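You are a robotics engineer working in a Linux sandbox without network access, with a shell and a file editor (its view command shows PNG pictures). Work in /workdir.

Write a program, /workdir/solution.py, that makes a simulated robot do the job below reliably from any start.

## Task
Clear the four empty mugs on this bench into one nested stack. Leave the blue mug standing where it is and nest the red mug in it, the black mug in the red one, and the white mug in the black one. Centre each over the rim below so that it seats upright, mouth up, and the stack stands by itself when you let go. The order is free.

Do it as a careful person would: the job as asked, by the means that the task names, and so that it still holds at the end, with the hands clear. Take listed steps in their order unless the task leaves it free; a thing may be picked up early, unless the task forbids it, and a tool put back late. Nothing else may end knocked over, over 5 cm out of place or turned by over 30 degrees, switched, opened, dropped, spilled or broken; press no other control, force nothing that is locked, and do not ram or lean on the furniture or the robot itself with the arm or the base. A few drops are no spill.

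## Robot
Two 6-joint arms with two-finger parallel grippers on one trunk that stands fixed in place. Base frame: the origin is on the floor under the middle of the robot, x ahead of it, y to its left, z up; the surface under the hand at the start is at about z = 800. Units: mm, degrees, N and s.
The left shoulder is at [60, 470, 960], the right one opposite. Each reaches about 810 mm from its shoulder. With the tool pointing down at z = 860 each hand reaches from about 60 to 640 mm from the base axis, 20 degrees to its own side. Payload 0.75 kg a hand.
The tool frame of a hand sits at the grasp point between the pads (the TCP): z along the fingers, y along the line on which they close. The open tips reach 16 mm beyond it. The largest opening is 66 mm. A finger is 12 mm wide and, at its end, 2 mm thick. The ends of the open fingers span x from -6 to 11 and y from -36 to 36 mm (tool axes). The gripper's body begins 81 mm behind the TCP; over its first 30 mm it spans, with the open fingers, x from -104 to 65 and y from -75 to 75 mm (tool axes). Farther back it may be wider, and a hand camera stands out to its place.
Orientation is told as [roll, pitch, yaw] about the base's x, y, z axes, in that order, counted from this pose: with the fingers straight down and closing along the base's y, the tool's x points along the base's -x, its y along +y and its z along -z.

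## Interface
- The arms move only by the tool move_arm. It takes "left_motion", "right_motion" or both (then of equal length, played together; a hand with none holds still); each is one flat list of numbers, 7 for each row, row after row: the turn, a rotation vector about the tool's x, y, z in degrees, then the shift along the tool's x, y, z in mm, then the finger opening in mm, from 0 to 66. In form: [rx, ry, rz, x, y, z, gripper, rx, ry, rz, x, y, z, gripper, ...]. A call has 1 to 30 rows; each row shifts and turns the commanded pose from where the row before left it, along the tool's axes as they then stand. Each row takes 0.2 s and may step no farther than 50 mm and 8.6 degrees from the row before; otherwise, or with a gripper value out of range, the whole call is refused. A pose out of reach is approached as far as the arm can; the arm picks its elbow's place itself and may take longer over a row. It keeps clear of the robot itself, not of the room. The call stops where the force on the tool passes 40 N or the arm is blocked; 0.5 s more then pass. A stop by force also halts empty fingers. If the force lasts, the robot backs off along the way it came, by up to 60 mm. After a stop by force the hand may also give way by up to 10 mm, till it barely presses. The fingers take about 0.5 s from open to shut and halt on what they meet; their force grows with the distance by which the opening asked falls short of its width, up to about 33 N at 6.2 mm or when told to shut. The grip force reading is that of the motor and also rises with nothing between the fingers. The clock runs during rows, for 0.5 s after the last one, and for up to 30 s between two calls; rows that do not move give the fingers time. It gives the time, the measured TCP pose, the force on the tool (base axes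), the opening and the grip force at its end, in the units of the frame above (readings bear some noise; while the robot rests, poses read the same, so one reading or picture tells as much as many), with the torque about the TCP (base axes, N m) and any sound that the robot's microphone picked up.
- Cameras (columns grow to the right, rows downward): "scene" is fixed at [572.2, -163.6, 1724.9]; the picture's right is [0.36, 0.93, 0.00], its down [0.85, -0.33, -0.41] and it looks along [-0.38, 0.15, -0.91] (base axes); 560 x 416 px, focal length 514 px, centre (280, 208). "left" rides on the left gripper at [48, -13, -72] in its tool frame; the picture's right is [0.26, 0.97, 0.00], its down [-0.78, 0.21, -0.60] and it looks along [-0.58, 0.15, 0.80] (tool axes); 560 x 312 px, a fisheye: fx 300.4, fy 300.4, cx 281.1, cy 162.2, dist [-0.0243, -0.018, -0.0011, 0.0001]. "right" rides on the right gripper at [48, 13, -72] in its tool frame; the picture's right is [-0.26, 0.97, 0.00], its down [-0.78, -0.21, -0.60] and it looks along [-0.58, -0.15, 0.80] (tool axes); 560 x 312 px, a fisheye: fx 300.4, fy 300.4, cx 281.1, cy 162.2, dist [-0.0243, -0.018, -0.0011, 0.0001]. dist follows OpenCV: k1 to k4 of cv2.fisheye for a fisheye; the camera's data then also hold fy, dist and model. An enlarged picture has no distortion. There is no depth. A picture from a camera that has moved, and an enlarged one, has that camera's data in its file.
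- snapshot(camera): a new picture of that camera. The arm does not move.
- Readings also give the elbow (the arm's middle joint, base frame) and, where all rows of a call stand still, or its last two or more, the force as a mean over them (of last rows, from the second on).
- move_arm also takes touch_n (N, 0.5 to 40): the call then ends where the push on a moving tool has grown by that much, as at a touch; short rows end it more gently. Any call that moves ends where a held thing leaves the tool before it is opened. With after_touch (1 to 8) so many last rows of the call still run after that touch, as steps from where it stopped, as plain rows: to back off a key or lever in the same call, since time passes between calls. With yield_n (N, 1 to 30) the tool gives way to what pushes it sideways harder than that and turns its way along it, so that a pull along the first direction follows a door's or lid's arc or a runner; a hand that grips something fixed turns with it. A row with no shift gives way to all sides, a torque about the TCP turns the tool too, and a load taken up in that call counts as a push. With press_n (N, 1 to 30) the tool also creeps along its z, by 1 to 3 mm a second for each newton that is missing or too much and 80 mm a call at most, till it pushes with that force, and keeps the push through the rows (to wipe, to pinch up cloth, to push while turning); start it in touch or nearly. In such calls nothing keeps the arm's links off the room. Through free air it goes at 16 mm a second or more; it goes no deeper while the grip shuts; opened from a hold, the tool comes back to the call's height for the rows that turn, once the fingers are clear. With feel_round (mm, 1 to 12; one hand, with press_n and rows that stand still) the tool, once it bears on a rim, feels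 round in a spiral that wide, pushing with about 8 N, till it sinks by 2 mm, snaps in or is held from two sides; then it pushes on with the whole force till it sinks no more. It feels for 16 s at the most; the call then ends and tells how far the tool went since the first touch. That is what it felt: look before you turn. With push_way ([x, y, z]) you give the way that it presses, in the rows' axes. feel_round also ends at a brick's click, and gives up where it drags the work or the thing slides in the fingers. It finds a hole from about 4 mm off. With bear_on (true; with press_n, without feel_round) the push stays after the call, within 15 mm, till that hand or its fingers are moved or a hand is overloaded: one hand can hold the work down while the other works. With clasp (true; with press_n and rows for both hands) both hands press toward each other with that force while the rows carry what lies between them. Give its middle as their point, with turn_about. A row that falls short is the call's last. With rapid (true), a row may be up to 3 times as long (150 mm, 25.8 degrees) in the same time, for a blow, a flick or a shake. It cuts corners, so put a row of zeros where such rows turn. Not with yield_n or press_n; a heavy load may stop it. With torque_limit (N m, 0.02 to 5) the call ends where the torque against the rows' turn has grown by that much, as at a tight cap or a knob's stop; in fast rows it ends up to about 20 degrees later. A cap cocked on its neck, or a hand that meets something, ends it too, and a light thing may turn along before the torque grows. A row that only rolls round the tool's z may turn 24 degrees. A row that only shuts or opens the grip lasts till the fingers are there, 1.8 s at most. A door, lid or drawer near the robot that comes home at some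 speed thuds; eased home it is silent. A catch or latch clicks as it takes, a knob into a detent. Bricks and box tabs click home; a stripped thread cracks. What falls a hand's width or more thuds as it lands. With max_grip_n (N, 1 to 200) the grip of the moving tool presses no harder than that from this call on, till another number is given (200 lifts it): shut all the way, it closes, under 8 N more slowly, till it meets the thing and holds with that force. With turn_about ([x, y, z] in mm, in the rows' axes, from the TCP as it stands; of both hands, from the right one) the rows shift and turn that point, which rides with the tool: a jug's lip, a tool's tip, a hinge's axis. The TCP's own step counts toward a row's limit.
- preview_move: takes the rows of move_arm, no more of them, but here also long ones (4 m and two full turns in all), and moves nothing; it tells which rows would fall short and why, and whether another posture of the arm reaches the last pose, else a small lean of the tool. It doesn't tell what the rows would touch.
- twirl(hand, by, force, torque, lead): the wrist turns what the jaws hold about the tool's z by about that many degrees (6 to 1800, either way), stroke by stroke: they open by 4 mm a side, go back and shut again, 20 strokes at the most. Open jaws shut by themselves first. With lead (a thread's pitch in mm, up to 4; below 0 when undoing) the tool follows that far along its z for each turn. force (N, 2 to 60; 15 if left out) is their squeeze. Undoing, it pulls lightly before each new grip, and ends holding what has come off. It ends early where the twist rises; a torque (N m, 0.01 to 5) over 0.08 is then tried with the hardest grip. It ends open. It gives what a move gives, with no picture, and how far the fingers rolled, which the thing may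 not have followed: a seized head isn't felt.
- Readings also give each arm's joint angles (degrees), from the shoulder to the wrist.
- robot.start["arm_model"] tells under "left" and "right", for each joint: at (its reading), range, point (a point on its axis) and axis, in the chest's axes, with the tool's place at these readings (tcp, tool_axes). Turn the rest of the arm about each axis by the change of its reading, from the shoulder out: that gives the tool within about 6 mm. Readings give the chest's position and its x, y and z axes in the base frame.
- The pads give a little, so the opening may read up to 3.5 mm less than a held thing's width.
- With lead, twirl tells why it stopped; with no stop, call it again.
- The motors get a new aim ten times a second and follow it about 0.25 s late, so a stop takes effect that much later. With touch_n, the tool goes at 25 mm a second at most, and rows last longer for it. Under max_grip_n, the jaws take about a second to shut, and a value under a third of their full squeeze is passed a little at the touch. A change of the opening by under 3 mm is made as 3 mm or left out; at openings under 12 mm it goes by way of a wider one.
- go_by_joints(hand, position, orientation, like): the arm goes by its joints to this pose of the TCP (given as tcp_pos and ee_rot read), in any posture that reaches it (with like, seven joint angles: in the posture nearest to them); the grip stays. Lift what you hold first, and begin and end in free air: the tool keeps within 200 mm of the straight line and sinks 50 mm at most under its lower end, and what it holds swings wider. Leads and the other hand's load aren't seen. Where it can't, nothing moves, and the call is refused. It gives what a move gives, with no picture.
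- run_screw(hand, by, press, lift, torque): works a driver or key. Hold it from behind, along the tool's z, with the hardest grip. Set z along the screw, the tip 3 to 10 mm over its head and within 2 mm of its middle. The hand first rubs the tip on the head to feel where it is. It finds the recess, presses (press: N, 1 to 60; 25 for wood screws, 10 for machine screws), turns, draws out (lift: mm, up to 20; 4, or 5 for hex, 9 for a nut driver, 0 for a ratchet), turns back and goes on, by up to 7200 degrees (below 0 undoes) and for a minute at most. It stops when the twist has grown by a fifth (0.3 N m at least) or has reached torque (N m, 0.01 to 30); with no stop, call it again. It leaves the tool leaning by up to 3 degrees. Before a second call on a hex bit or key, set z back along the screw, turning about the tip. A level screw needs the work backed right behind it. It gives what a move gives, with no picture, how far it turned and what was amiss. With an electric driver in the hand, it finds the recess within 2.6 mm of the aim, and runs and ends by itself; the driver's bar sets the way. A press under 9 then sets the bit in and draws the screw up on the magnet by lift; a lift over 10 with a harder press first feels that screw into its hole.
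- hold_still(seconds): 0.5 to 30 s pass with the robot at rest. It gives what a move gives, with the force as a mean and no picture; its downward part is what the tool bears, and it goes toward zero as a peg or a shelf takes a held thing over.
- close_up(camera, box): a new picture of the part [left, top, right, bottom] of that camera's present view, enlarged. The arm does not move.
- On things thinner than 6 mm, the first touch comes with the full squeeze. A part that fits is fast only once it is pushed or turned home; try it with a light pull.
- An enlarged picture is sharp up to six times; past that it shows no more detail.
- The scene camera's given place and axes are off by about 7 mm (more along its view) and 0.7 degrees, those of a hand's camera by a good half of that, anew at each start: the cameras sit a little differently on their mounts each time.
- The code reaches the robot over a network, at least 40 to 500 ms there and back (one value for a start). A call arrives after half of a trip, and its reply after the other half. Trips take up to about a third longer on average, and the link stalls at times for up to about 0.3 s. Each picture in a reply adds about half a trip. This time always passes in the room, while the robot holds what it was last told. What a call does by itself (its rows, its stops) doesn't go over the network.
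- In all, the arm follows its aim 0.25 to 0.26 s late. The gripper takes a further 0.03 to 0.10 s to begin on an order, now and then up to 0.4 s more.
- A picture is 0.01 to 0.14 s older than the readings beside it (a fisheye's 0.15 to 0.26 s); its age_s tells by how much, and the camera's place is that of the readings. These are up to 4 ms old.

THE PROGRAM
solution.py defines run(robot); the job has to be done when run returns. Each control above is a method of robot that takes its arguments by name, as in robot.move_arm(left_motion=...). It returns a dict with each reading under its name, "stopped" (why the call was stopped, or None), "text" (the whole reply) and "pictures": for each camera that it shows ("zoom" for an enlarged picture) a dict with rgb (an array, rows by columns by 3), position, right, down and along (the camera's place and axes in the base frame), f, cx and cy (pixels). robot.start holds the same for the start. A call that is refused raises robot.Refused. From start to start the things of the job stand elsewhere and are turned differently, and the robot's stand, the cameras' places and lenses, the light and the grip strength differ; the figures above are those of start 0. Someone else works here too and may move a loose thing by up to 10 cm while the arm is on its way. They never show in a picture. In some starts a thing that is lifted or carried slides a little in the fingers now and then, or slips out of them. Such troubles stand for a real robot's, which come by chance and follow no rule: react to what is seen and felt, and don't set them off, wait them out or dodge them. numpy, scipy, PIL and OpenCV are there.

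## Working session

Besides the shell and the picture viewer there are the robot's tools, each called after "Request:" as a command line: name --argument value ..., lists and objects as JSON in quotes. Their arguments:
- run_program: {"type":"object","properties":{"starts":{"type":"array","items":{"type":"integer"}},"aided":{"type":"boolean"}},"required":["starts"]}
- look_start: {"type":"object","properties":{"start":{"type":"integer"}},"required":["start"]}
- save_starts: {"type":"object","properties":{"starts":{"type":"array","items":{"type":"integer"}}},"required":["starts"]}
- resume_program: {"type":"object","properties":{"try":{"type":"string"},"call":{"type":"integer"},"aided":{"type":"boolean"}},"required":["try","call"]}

Start 0 reads:
time_s: 0.0
left_tcp_pos: [286.1, 47.7, 1079.5]
left_ee_rot: [0.8, 0.4, -0.1]
left_ft_force: [-0.2, 0.2, 0.0]
left_moment: [-0.01, -0.04, 0.05]
left_width: 65.9
left_gripper_force: 0.0
left_joint angles: [61.8, 28.1, 0.0, 45.8, 0.1, 107.0, 61.7]
left_elbow: [151.9, 298.9, 1195.9]
right_tcp_pos: [300.9, -187.2, 1108.3]
right_ee_rot: [-0.4, 0.4, 0.1]
right_ft_force: [-1.6, 0.1, -1.2]
right_moment: [-0.04, -0.06, 0.01]
right_width: 65.9
right_gripper_force: 0.0
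right_joint angles: [49.6, 3.5, 0.0, 76.4, 0.0, 100.6, 49.5]
right_elbow: [111.0, -411.0, 1256.0]
chest position: [0.0, 0.1, 960.1]
chest axes: [[1.0, 0.0, 0.0], [0.0, 1.0, 0.0], [0.0, 0.0, 1.0]]
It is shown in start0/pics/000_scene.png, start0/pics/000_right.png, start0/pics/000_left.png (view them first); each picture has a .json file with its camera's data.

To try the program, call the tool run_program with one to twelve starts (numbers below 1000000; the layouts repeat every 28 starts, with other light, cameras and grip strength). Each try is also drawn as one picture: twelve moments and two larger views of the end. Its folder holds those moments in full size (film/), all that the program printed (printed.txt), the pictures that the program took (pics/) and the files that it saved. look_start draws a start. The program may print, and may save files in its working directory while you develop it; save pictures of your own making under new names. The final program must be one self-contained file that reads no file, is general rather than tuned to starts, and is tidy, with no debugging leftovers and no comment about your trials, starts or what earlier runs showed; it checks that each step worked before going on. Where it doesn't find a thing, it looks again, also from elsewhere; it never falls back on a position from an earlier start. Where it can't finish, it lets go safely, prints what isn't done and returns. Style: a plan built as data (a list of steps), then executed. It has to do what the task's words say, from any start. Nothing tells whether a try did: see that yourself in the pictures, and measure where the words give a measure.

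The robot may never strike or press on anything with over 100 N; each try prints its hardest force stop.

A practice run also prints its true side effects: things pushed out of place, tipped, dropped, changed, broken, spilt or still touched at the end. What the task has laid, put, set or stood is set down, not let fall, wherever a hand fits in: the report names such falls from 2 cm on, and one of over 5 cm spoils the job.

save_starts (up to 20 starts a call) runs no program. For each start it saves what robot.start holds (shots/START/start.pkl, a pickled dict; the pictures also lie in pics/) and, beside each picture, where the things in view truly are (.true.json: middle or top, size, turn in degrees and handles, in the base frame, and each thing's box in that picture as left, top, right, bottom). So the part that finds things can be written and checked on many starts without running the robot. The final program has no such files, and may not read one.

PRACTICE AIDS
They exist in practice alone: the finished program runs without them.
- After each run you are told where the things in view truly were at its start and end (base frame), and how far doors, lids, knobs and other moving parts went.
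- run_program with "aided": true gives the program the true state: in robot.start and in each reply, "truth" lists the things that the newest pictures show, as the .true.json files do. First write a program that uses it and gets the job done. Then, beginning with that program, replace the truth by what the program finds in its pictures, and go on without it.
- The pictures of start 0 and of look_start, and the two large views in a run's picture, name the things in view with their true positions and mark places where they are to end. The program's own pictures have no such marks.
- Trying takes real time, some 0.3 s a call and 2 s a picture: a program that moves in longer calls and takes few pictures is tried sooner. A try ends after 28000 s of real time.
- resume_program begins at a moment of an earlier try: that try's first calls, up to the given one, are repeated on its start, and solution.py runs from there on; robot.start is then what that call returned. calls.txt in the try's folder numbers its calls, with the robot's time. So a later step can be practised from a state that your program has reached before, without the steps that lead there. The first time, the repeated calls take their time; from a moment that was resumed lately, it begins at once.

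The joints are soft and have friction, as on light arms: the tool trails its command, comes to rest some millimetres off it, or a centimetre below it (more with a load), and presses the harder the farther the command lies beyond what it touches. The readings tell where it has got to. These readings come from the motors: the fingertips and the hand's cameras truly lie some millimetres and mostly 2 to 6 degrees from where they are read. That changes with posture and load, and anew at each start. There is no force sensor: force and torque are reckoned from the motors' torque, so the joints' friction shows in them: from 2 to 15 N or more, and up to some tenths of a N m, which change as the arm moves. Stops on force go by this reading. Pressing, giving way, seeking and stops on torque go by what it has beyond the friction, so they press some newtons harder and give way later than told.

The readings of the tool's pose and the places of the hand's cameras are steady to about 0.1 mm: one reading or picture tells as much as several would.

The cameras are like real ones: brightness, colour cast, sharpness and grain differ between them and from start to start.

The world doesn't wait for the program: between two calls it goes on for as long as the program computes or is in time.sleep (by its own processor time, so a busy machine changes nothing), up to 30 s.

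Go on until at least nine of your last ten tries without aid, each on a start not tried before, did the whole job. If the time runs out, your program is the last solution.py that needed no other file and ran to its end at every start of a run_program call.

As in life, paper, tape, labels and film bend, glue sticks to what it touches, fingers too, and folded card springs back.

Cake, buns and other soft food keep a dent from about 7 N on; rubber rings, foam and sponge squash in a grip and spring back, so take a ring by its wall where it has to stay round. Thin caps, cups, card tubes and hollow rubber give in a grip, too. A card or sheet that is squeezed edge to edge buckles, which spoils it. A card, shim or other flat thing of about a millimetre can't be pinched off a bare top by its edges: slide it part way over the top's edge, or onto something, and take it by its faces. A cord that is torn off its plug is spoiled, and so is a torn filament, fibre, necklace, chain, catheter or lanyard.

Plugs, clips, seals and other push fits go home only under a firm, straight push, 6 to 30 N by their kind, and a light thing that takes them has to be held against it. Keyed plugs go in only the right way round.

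```bash
cd /workdir; ls -laR . | head -50; for f in start0/pics/*.json; do echo $f; cat $f; echo; done; python3 -c "import cv2, scipy, numpy; print(cv2.__version__, scipy.__version__, numpy.__version__)"; nproc; free -g
```

```text
.:
total 16
drwxr-xr-x  4 agent agent 4096 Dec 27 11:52 .
drwxr-xr-x 22 root  root  4096 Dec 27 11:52 ..
drwxr-xr-x  2 agent agent 4096 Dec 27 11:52 pics
drwxr-xr-x  3 agent agent 4096 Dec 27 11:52 start0

./pics:
total 8
drwxr-xr-x 2 agent agent 4096 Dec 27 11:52 .
drwxr-xr-x 4 agent agent 4096 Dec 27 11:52 ..

./start0:
total 12
drwxr-xr-x 3 agent agent 4096 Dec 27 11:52 .
drwxr-xr-x 4 agent agent 4096 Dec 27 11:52 ..
drwxr-xr-x 2 agent agent 4096 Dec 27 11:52 pics

./start0/pics:
total 816
drwxr-xr-x 2 agent agent   4096 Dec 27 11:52 .
drwxr-xr-x 3 agent agent   4096 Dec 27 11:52 ..
-rw-r--r-- 1 agent agent    271 Jan  1  1970 000_left.json
-rw-r--r-- 1 agent agent 231499 Jan  1  1970 000_left.png
-rw-r--r-- 1 agent agent    274 Jan  1  1970 000_right.json
-rw-r--r-- 1 agent agent 231704 Jan  1  1970 000_right.png
-rw-r--r-- 1 agent agent    195 Jan  1  1970 000_scene.json
-rw-r--r-- 1 agent agent 346923 Jan  1  1970 000_scene.png
start0/pics/000_left.json
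{"position": [238.6, 33.5, 1153.0], "right": [-0.253, 0.9673, 0.0145], "down": [0.7813, 0.1955, 0.5927], "along": [0.5705, 0.1613, -0.8053], "f": 300.4, "cx": 281.1, "cy": 162.2, "fy": 300.4, "dist": [-0.0243, -0.018, -0.0011, 0.0001], "model": "fisheye", "age_s": 0.194}
start0/pics/000_right.json
{"position": [252.7, -174.7, 1181.0], "right": [0.2554, 0.9668, -0.0096], "down": [0.78, -0.2002, 0.5929], "along": [0.5712, -0.1589, -0.8052], "f": 300.4, "cx": 281.1, "cy": 162.2, "fy": 300.4, "dist": [-0.0243, -0.018, -0.0011, 0.0001], "model": "fisheye", "age_s": 0.157}
start0/pics/000_scene.json
{"position": [572.2, -163.6, 1724.9], "right": [0.3638, 0.9315, 0.0], "down": [0.8497, -0.3319, -0.4096], "along": [-0.3816, 0.149, -0.9123], "f": 513.8, "cx": 280.0, "cy": 208.0, "age_s": 0.023}
4.12.0 1.16.1 2.3.5
2
               total        used        free      shared  buff/cache   available
Mem:               3           0           3           0           0           3
Swap:              0           0           0
```

View /workdir/start0/pics/000_scene.png

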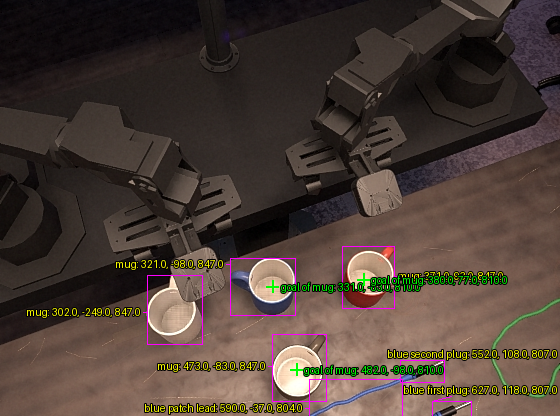

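View /workdir/start0/pics/000_right.png

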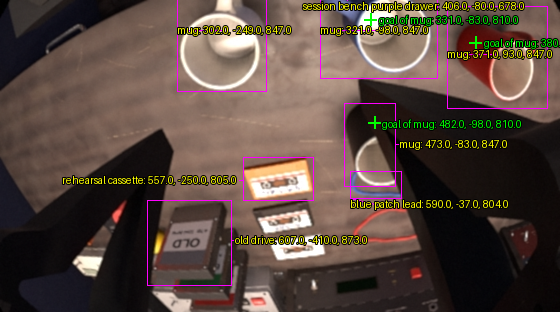

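View /workdir/start0/pics/000_left.png

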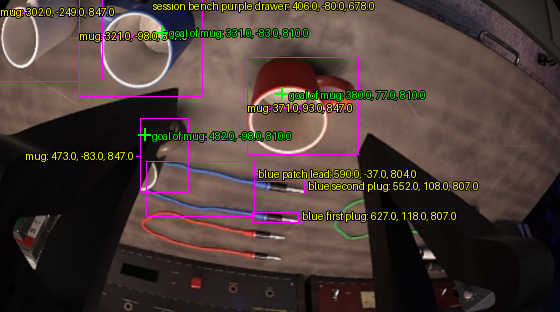

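Request:
save_starts --starts '[0,1,2,3,4,5,6,7,8,9,10,11,12,13,14,15,16,17,18,19]'

```text
shots/0: start.pkl, pics/000_scene.true.json, pics/000_right.true.json, pics/000_left.true.json
shots/1: start.pkl, pics/000_scene.true.json, pics/000_right.true.json, pics/000_left.true.json
shots/2: start.pkl, pics/000_scene.true.json, pics/000_right.true.json, pics/000_left.true.json
shots/3: start.pkl, pics/000_scene.true.json, pics/000_right.true.json, pics/000_left.true.json
shots/4: start.pkl, pics/000_scene.true.json, pics/000_right.true.json, pics/000_left.true.json
shots/5: start.pkl, pics/000_scene.true.json, pics/000_right.true.json, pics/000_left.true.json
shots/6: start.pkl, pics/000_scene.true.json, pics/000_right.true.json, pics/000_left.true.json
shots/7: start.pkl, pics/000_scene.true.json, pics/000_right.true.json, pics/000_left.true.json
shots/8: start.pkl, pics/000_scene.true.json, pics/000_right.true.json, pics/000_left.true.json
shots/9: start.pkl, pics/000_scene.true.json, pics/000_right.true.json, pics/000_left.true.json
shots/10: start.pkl, pics/000_scene.true.json, pics/000_right.true.json, pics/000_left.true.json
shots/11: start.pkl, pics/000_scene.true.json, pics/000_right.true.json, pics/000_left.true.json
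shots/12: start.pkl, pics/000_scene.true.json, pics/000_right.true.json, pics/000_left.true.json
shots/13: start.pkl, pics/000_scene.true.json, pics/000_right.true.json, pics/000_left.true.json
shots/14: start.pkl, pics/000_scene.true.json, pics/000_right.true.json, pics/000_left.true.json
shots/15: start.pkl, pics/000_scene.true.json, pics/000_right.true.json, pics/000_left.true.json
shots/16: start.pkl, pics/000_scene.true.json, pics/000_right.true.json, pics/000_left.true.json
shots/17: start.pkl, pics/000_scene.true.json, pics/000_right.true.json, pics/000_left.true.json
shots/18: start.pkl, pics/000_scene.true.json, pics/000_right.true.json, pics/000_left.true.json
shots/19: start.pkl, pics/000_scene.true.json, pics/000_right.true.json, pics/000_left.true.json
```

Request:
save_starts --starts '[20,21,22,23,24,25,26,27,28,29,30,31,32,33,34,35,36,37,38,39]'

```text
shots/20: start.pkl, pics/000_scene.true.json, pics/000_right.true.json, pics/000_left.true.json
shots/21: start.pkl, pics/000_scene.true.json, pics/000_right.true.json, pics/000_left.true.json
shots/22: start.pkl, pics/000_scene.true.json, pics/000_right.true.json, pics/000_left.true.json
shots/23: start.pkl, pics/000_scene.true.json, pics/000_right.true.json, pics/000_left.true.json
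shots/24: start.pkl, pics/000_scene.true.json, pics/000_right.true.json, pics/000_left.true.json
shots/25: start.pkl, pics/000_scene.true.json, pics/000_right.true.json, pics/000_left.true.json
shots/26: start.pkl, pics/000_scene.true.json, pics/000_right.true.json, pics/000_left.true.json
shots/27: start.pkl, pics/000_scene.true.json, pics/000_right.true.json, pics/000_left.true.json
shots/28: start.pkl, pics/000_scene.true.json, pics/000_right.true.json, pics/000_left.true.json
shots/29: start.pkl, pics/000_scene.true.json, pics/000_right.true.json, pics/000_left.true.json
shots/30: start.pkl, pics/000_scene.true.json, pics/000_right.true.json, pics/000_left.true.json
shots/31: start.pkl, pics/000_scene.true.json, pics/000_right.true.json, pics/000_left.true.json
shots/32: start.pkl, pics/000_scene.true.json, pics/000_right.true.json, pics/000_left.true.json
shots/33: start.pkl, pics/000_scene.true.json, pics/000_right.true.json, pics/000_left.true.json
shots/34: start.pkl, pics/000_scene.true.json, pics/000_right.true.json, pics/000_left.true.json
shots/35: start.pkl, pics/000_scene.true.json, pics/000_right.true.json, pics/000_left.true.json
shots/36: start.pkl, pics/000_scene.true.json, pics/000_right.true.json, pics/000_left.true.json
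shots/37: start.pkl, pics/000_scene.true.json, pics/000_right.true.json, pics/000_left.true.json
shots/38: start.pkl, pics/000_scene.true.json, pics/000_right.true.json, pics/000_left.true.json
shots/39: start.pkl, pics/000_scene.true.json, pics/000_right.true.json, pics/000_left.true.json
```

```bash
cd /workdir; ls shots/0 shots/0/pics; cat shots/0/pics/000_scene.true.json; echo; python3 -c "
import pickle
d=pickle.load(open('shots/0/start.pkl','rb'))
for k,v in d.items():
    if k=='pictures':
        for c,p in v.items(): print(c,{a:(b if a!='rgb' else b.shape) for a,b in p.items()})
    else: print(k,repr(v))
"
```

```text
shots/0:
pics
start.pkl

shots/0/pics:
000_left.json
000_left.png
000_left.true.json
000_right.json
000_right.png
000_right.true.json
000_scene.json
000_scene.png
000_scene.true.json
{"time_s": 0.0, "things": [{"name": "mug", "centre": [371.0, 93.0, 847.0], "size": [116.0, 78.0, 95.0], "yaw": 118.0, "tilt": 0, "foot_top_z": [800.0, 895.0], "handles": [[346.0, 140.0, 855.0]], "box": [342, 246, 394, 308]}, {"name": "mug", "centre": [321.0, -98.0, 847.0], "size": [116.0, 78.0, 95.0], "yaw": -125.0, "tilt": 0, "foot_top_z": [800.0, 895.0], "handles": [[290.0, -141.0, 855.0]], "box": [230, 258, 295, 315]}, {"name": "mug", "centre": [473.0, -83.0, 847.0], "size": [116.0, 78.0, 95.0], "yaw": 122.0, "tilt": 0, "foot_top_z": [800.0, 895.0], "handles": [[444.0, -37.0, 855.0]], "box": [272, 334, 326, 401]}, {"name": "mug", "centre": [302.0, -249.0, 847.0], "size": [116.0, 78.0, 95.0], "yaw": 161.0, "tilt": 0, "foot_top_z": [800.0, 895.0], "handles": [[251.0, -231.0, 855.0]], "box": [147, 275, 202, 344]}, {"name": "blue second plug", "centre": [552.0, 108.0, 807.0], "size": [14.0, 14.0, 81.0], "yaw": 0.0, "tilt": 90, "foot_top_z": [800.0, 814.0], "box": [400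, 360, 444, 382]}, {"name": "rehearsal cassette", "centre": [557.0, -250.0, 805.0], "size": [100.0, 64.0, 11.0], "yaw": -89.0, "tilt": 0, "foot_top_z": [800.0, 811.0]}, {"name": "blue patch lead", "centre": [590.0, -37.0, 804.0], "corners": [[552.0, 67.0, 807.0], [558.0, -119.0, 803.0], [608.0, -128.0, 803.0], [627.0, 77.0, 807.0]], "top_z": 807.0, "box": [309, 379, 402, 416]}, {"name": "session bench purple drawer", "centre": [406.0, -80.0, 678.0], "handles": [[217.0, -80.0, 700.0]], "moves": "slides", "axis": [-1.0, 0.0, 0.0], "now": 0.0, "shut_open": [0.0, 340.0]}, {"name": "old drive", "centre": [607.0, -410.0, 873.0], "size": [102.0, 26.0, 147.0], "yaw": -90.0, "tilt": 0, "foot_top_z": [800.0, 947.0]}, {"name": "blue first plug", "centre": [627.0, 118.0, 807.0], "size": [14.0, 14.0, 81.0], "yaw": 0.0, "tilt": 90, "foot_top_z": [800.0, 814.0], "box": [432, 401, 471, 416]}]}
stopped None
text 'time_s: 0.0\nleft_tcp_pos: [286.1, 47.7, 1079.5]\nleft_ee_rot: [0.8, 0.4, -0.1]\nleft_ft_force: [-0.2, 0.2, 0.0]\nleft_moment: [-0.01, -0.04, 0.05]\nleft_width: 65.9\nleft_gripper_force: 0.0\nleft_joint angles: [61.8, 28.1, 0.0, 45.8, 0.1, 107.0, 61.7]\nleft_elbow: [151.9, 298.9, 1195.9]\nright_tcp_pos: [300.9, -187.2, 1108.3]\nright_ee_rot: [-0.4, 0.4, 0.1]\nright_ft_force: [-1.6, 0.1, -1.2]\nright_moment: [-0.04, -0.06, 0.01]\nright_width: 65.9\nright_gripper_force: 0.0\nright_joint angles: [49.6, 3.5, 0.0, 76.4, 0.0, 100.6, 49.5]\nright_elbow: [111.0, -411.0, 1256.0]\nchest position: [0.0, 0.1, 960.1]\nchest axes: [[1.0, 0.0, 0.0], [0.0, 1.0, 0.0], [0.0, 0.0, 1.0]]'
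time_s 0.0
left_tcp_pos [286.1, 47.7, 1079.5]
left_ee_rot [0.8, 0.4, -0.1]
left_ft_force [-0.2, 0.2, 0.0]
left_moment [-0.01, -0.04, 0.05]
left_width 65.9
left_gripper_force 0.0
left_joint angles [61.8, 28.1, 0.0, 45.8, 0.1, 107.0, 61.7]
left_elbow [151.9, 298.9, 1195.9]
right_tcp_pos [300.9, -187.2, 1108.3]
right_ee_rot [-0.4, 0.4, 0.1]
right_ft_force [-1.6, 0.1, -1.2]
right_moment [-0.04, -0.06, 0.01]
right_width 65.9
right_gripper_force 0.0
right_joint angles [49.6, 3.5, 0.0, 76.4, 0.0, 100.6, 49.5]
right_elbow [111.0, -411.0, 1256.0]
chest position [0.0, 0.1, 960.1]
chest axes [[1.0, 0.0, 0.0], [0.0, 1.0, 0.0], [0.0, 0.0, 1.0]]
scene {'position': array([ 572.2, -163.6, 1724.9]), 'right': array([0.3638, 0.9315, 0.    ]), 'down': array([ 0.8497, -0.3319, -0.4096]), 'along': array([-0.3816,  0.149 , -0.9123]), 'f': 513.8, 'cx': 280.0, 'cy': 208.0, 'age_s': 0.023, 'rgb': (416, 560, 3)}
right {'position': array([ 252.7, -174.7, 1181. ]), 'right': array([ 0.2554,  0.9668, -0.0096]), 'down': array([ 0.78  , -0.2002,  0.5929]), 'along': array([ 0.5712, -0.1589, -0.8052]), 'f': 300.4, 'cx': 281.1, 'cy': 162.2, 'fy': 300.4, 'dist': array([-0.0243, -0.018 , -0.0011,  0.0001]), 'model': 'fisheye', 'age_s': 0.157, 'rgb': (312, 560, 3)}
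left {'position': array([ 238.6,   33.5, 1153. ]), 'right': array([-0.253 ,  0.9673,  0.0145]), 'down': array([0.7813, 0.1955, 0.5927]), 'along': array([ 0.5705,  0.1613, -0.8053]), 'f': 300.4, 'cx': 281.1, 'cy': 162.2, 'fy': 300.4, 'dist': array([-0.0243, -0.018 , -0.0011,  0.0001]), 'model': 'fisheye', 'age_s': 0.194, 'rgb': (312, 560, 3)}
arm_model {'left': {'at': [61.81, 28.13, 0.0, 45.85, 0.05, 106.96, 61.66], 'range': [[-175.0, 175.0], [-104.0, 70.0], [0.0, 0.0], [2.0, 178.0], [-175.0, 175.0], [-105.0, 126.0], [-175.0, 175.0]], 'point': [[60.0, 470.0, -48.1], [60.0, 470.0, 0.0], [60.0, 470.0, 0.0], [151.6, 299.1, 236.5], [242.5, 129.6, 291.7], [287.9, 44.9, 319.3], [287.0, 46.4, 214.6]], 'axis': [[0.0, 0.0, -1.0], [0.8814, 0.4724, 0.0], [0.0, 0.0, 0.0], [0.8814, 0.4724, 0.0], [-0.4541, 0.8471, -0.276], [0.8815, 0.4722, -0.0009], [0.0085, -0.0139, 0.9999]], 'slides': [False, False, False, False, False, False, False], 'tcp': [286.2, 47.7, 119.6], 'tool_axes': [[-1.0, 0.002, 0.0077], [0.0021, 0.9999, 0.0139], [-0.0077, 0.0139, -0.9999]]}, 'right': {'at': [49.55, 3.53, 0.0, 76.43, 0.04, 100.61, 49.45], 'range': [[-175.0, 175.0], [-104.0, 70.0], [0.0, 0.0], [2.0, 178.0], [-175.0, 175.0], [-105.0, 126.0], [-175.0, 175.0]], 'point': [[60.0, -470.0, -48.0], [60.0, -470.0, 0.0], [60.0, -470.0, 0.0], [110.6, -410.7, 295.8], [238.3, -260.8, 330.6], [302.2, -185.9, 348.1], [301.5, -186.6, 243.3]], 'axis': [[0.0, 0.0, 1.0], [-0.761, 0.6488, 0.0], [0.0, 0.0, 0.0], [-0.761, 0.6488, 0.0], [0.6388, 0.7493, 0.1743], [-0.7611, 0.6487, 0.0007], [-0.0069, -0.0071, -1.0]], 'slides': [False, False, False, False, False, False, False], 'tcp': [300.9, -187.3, 148.3], 'tool_axes': [[-1.0, -0.001, 0.0062], [-0.0011, 1.0, -0.0071], [-0.0062, -0.0071, -1.0]]}}
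```

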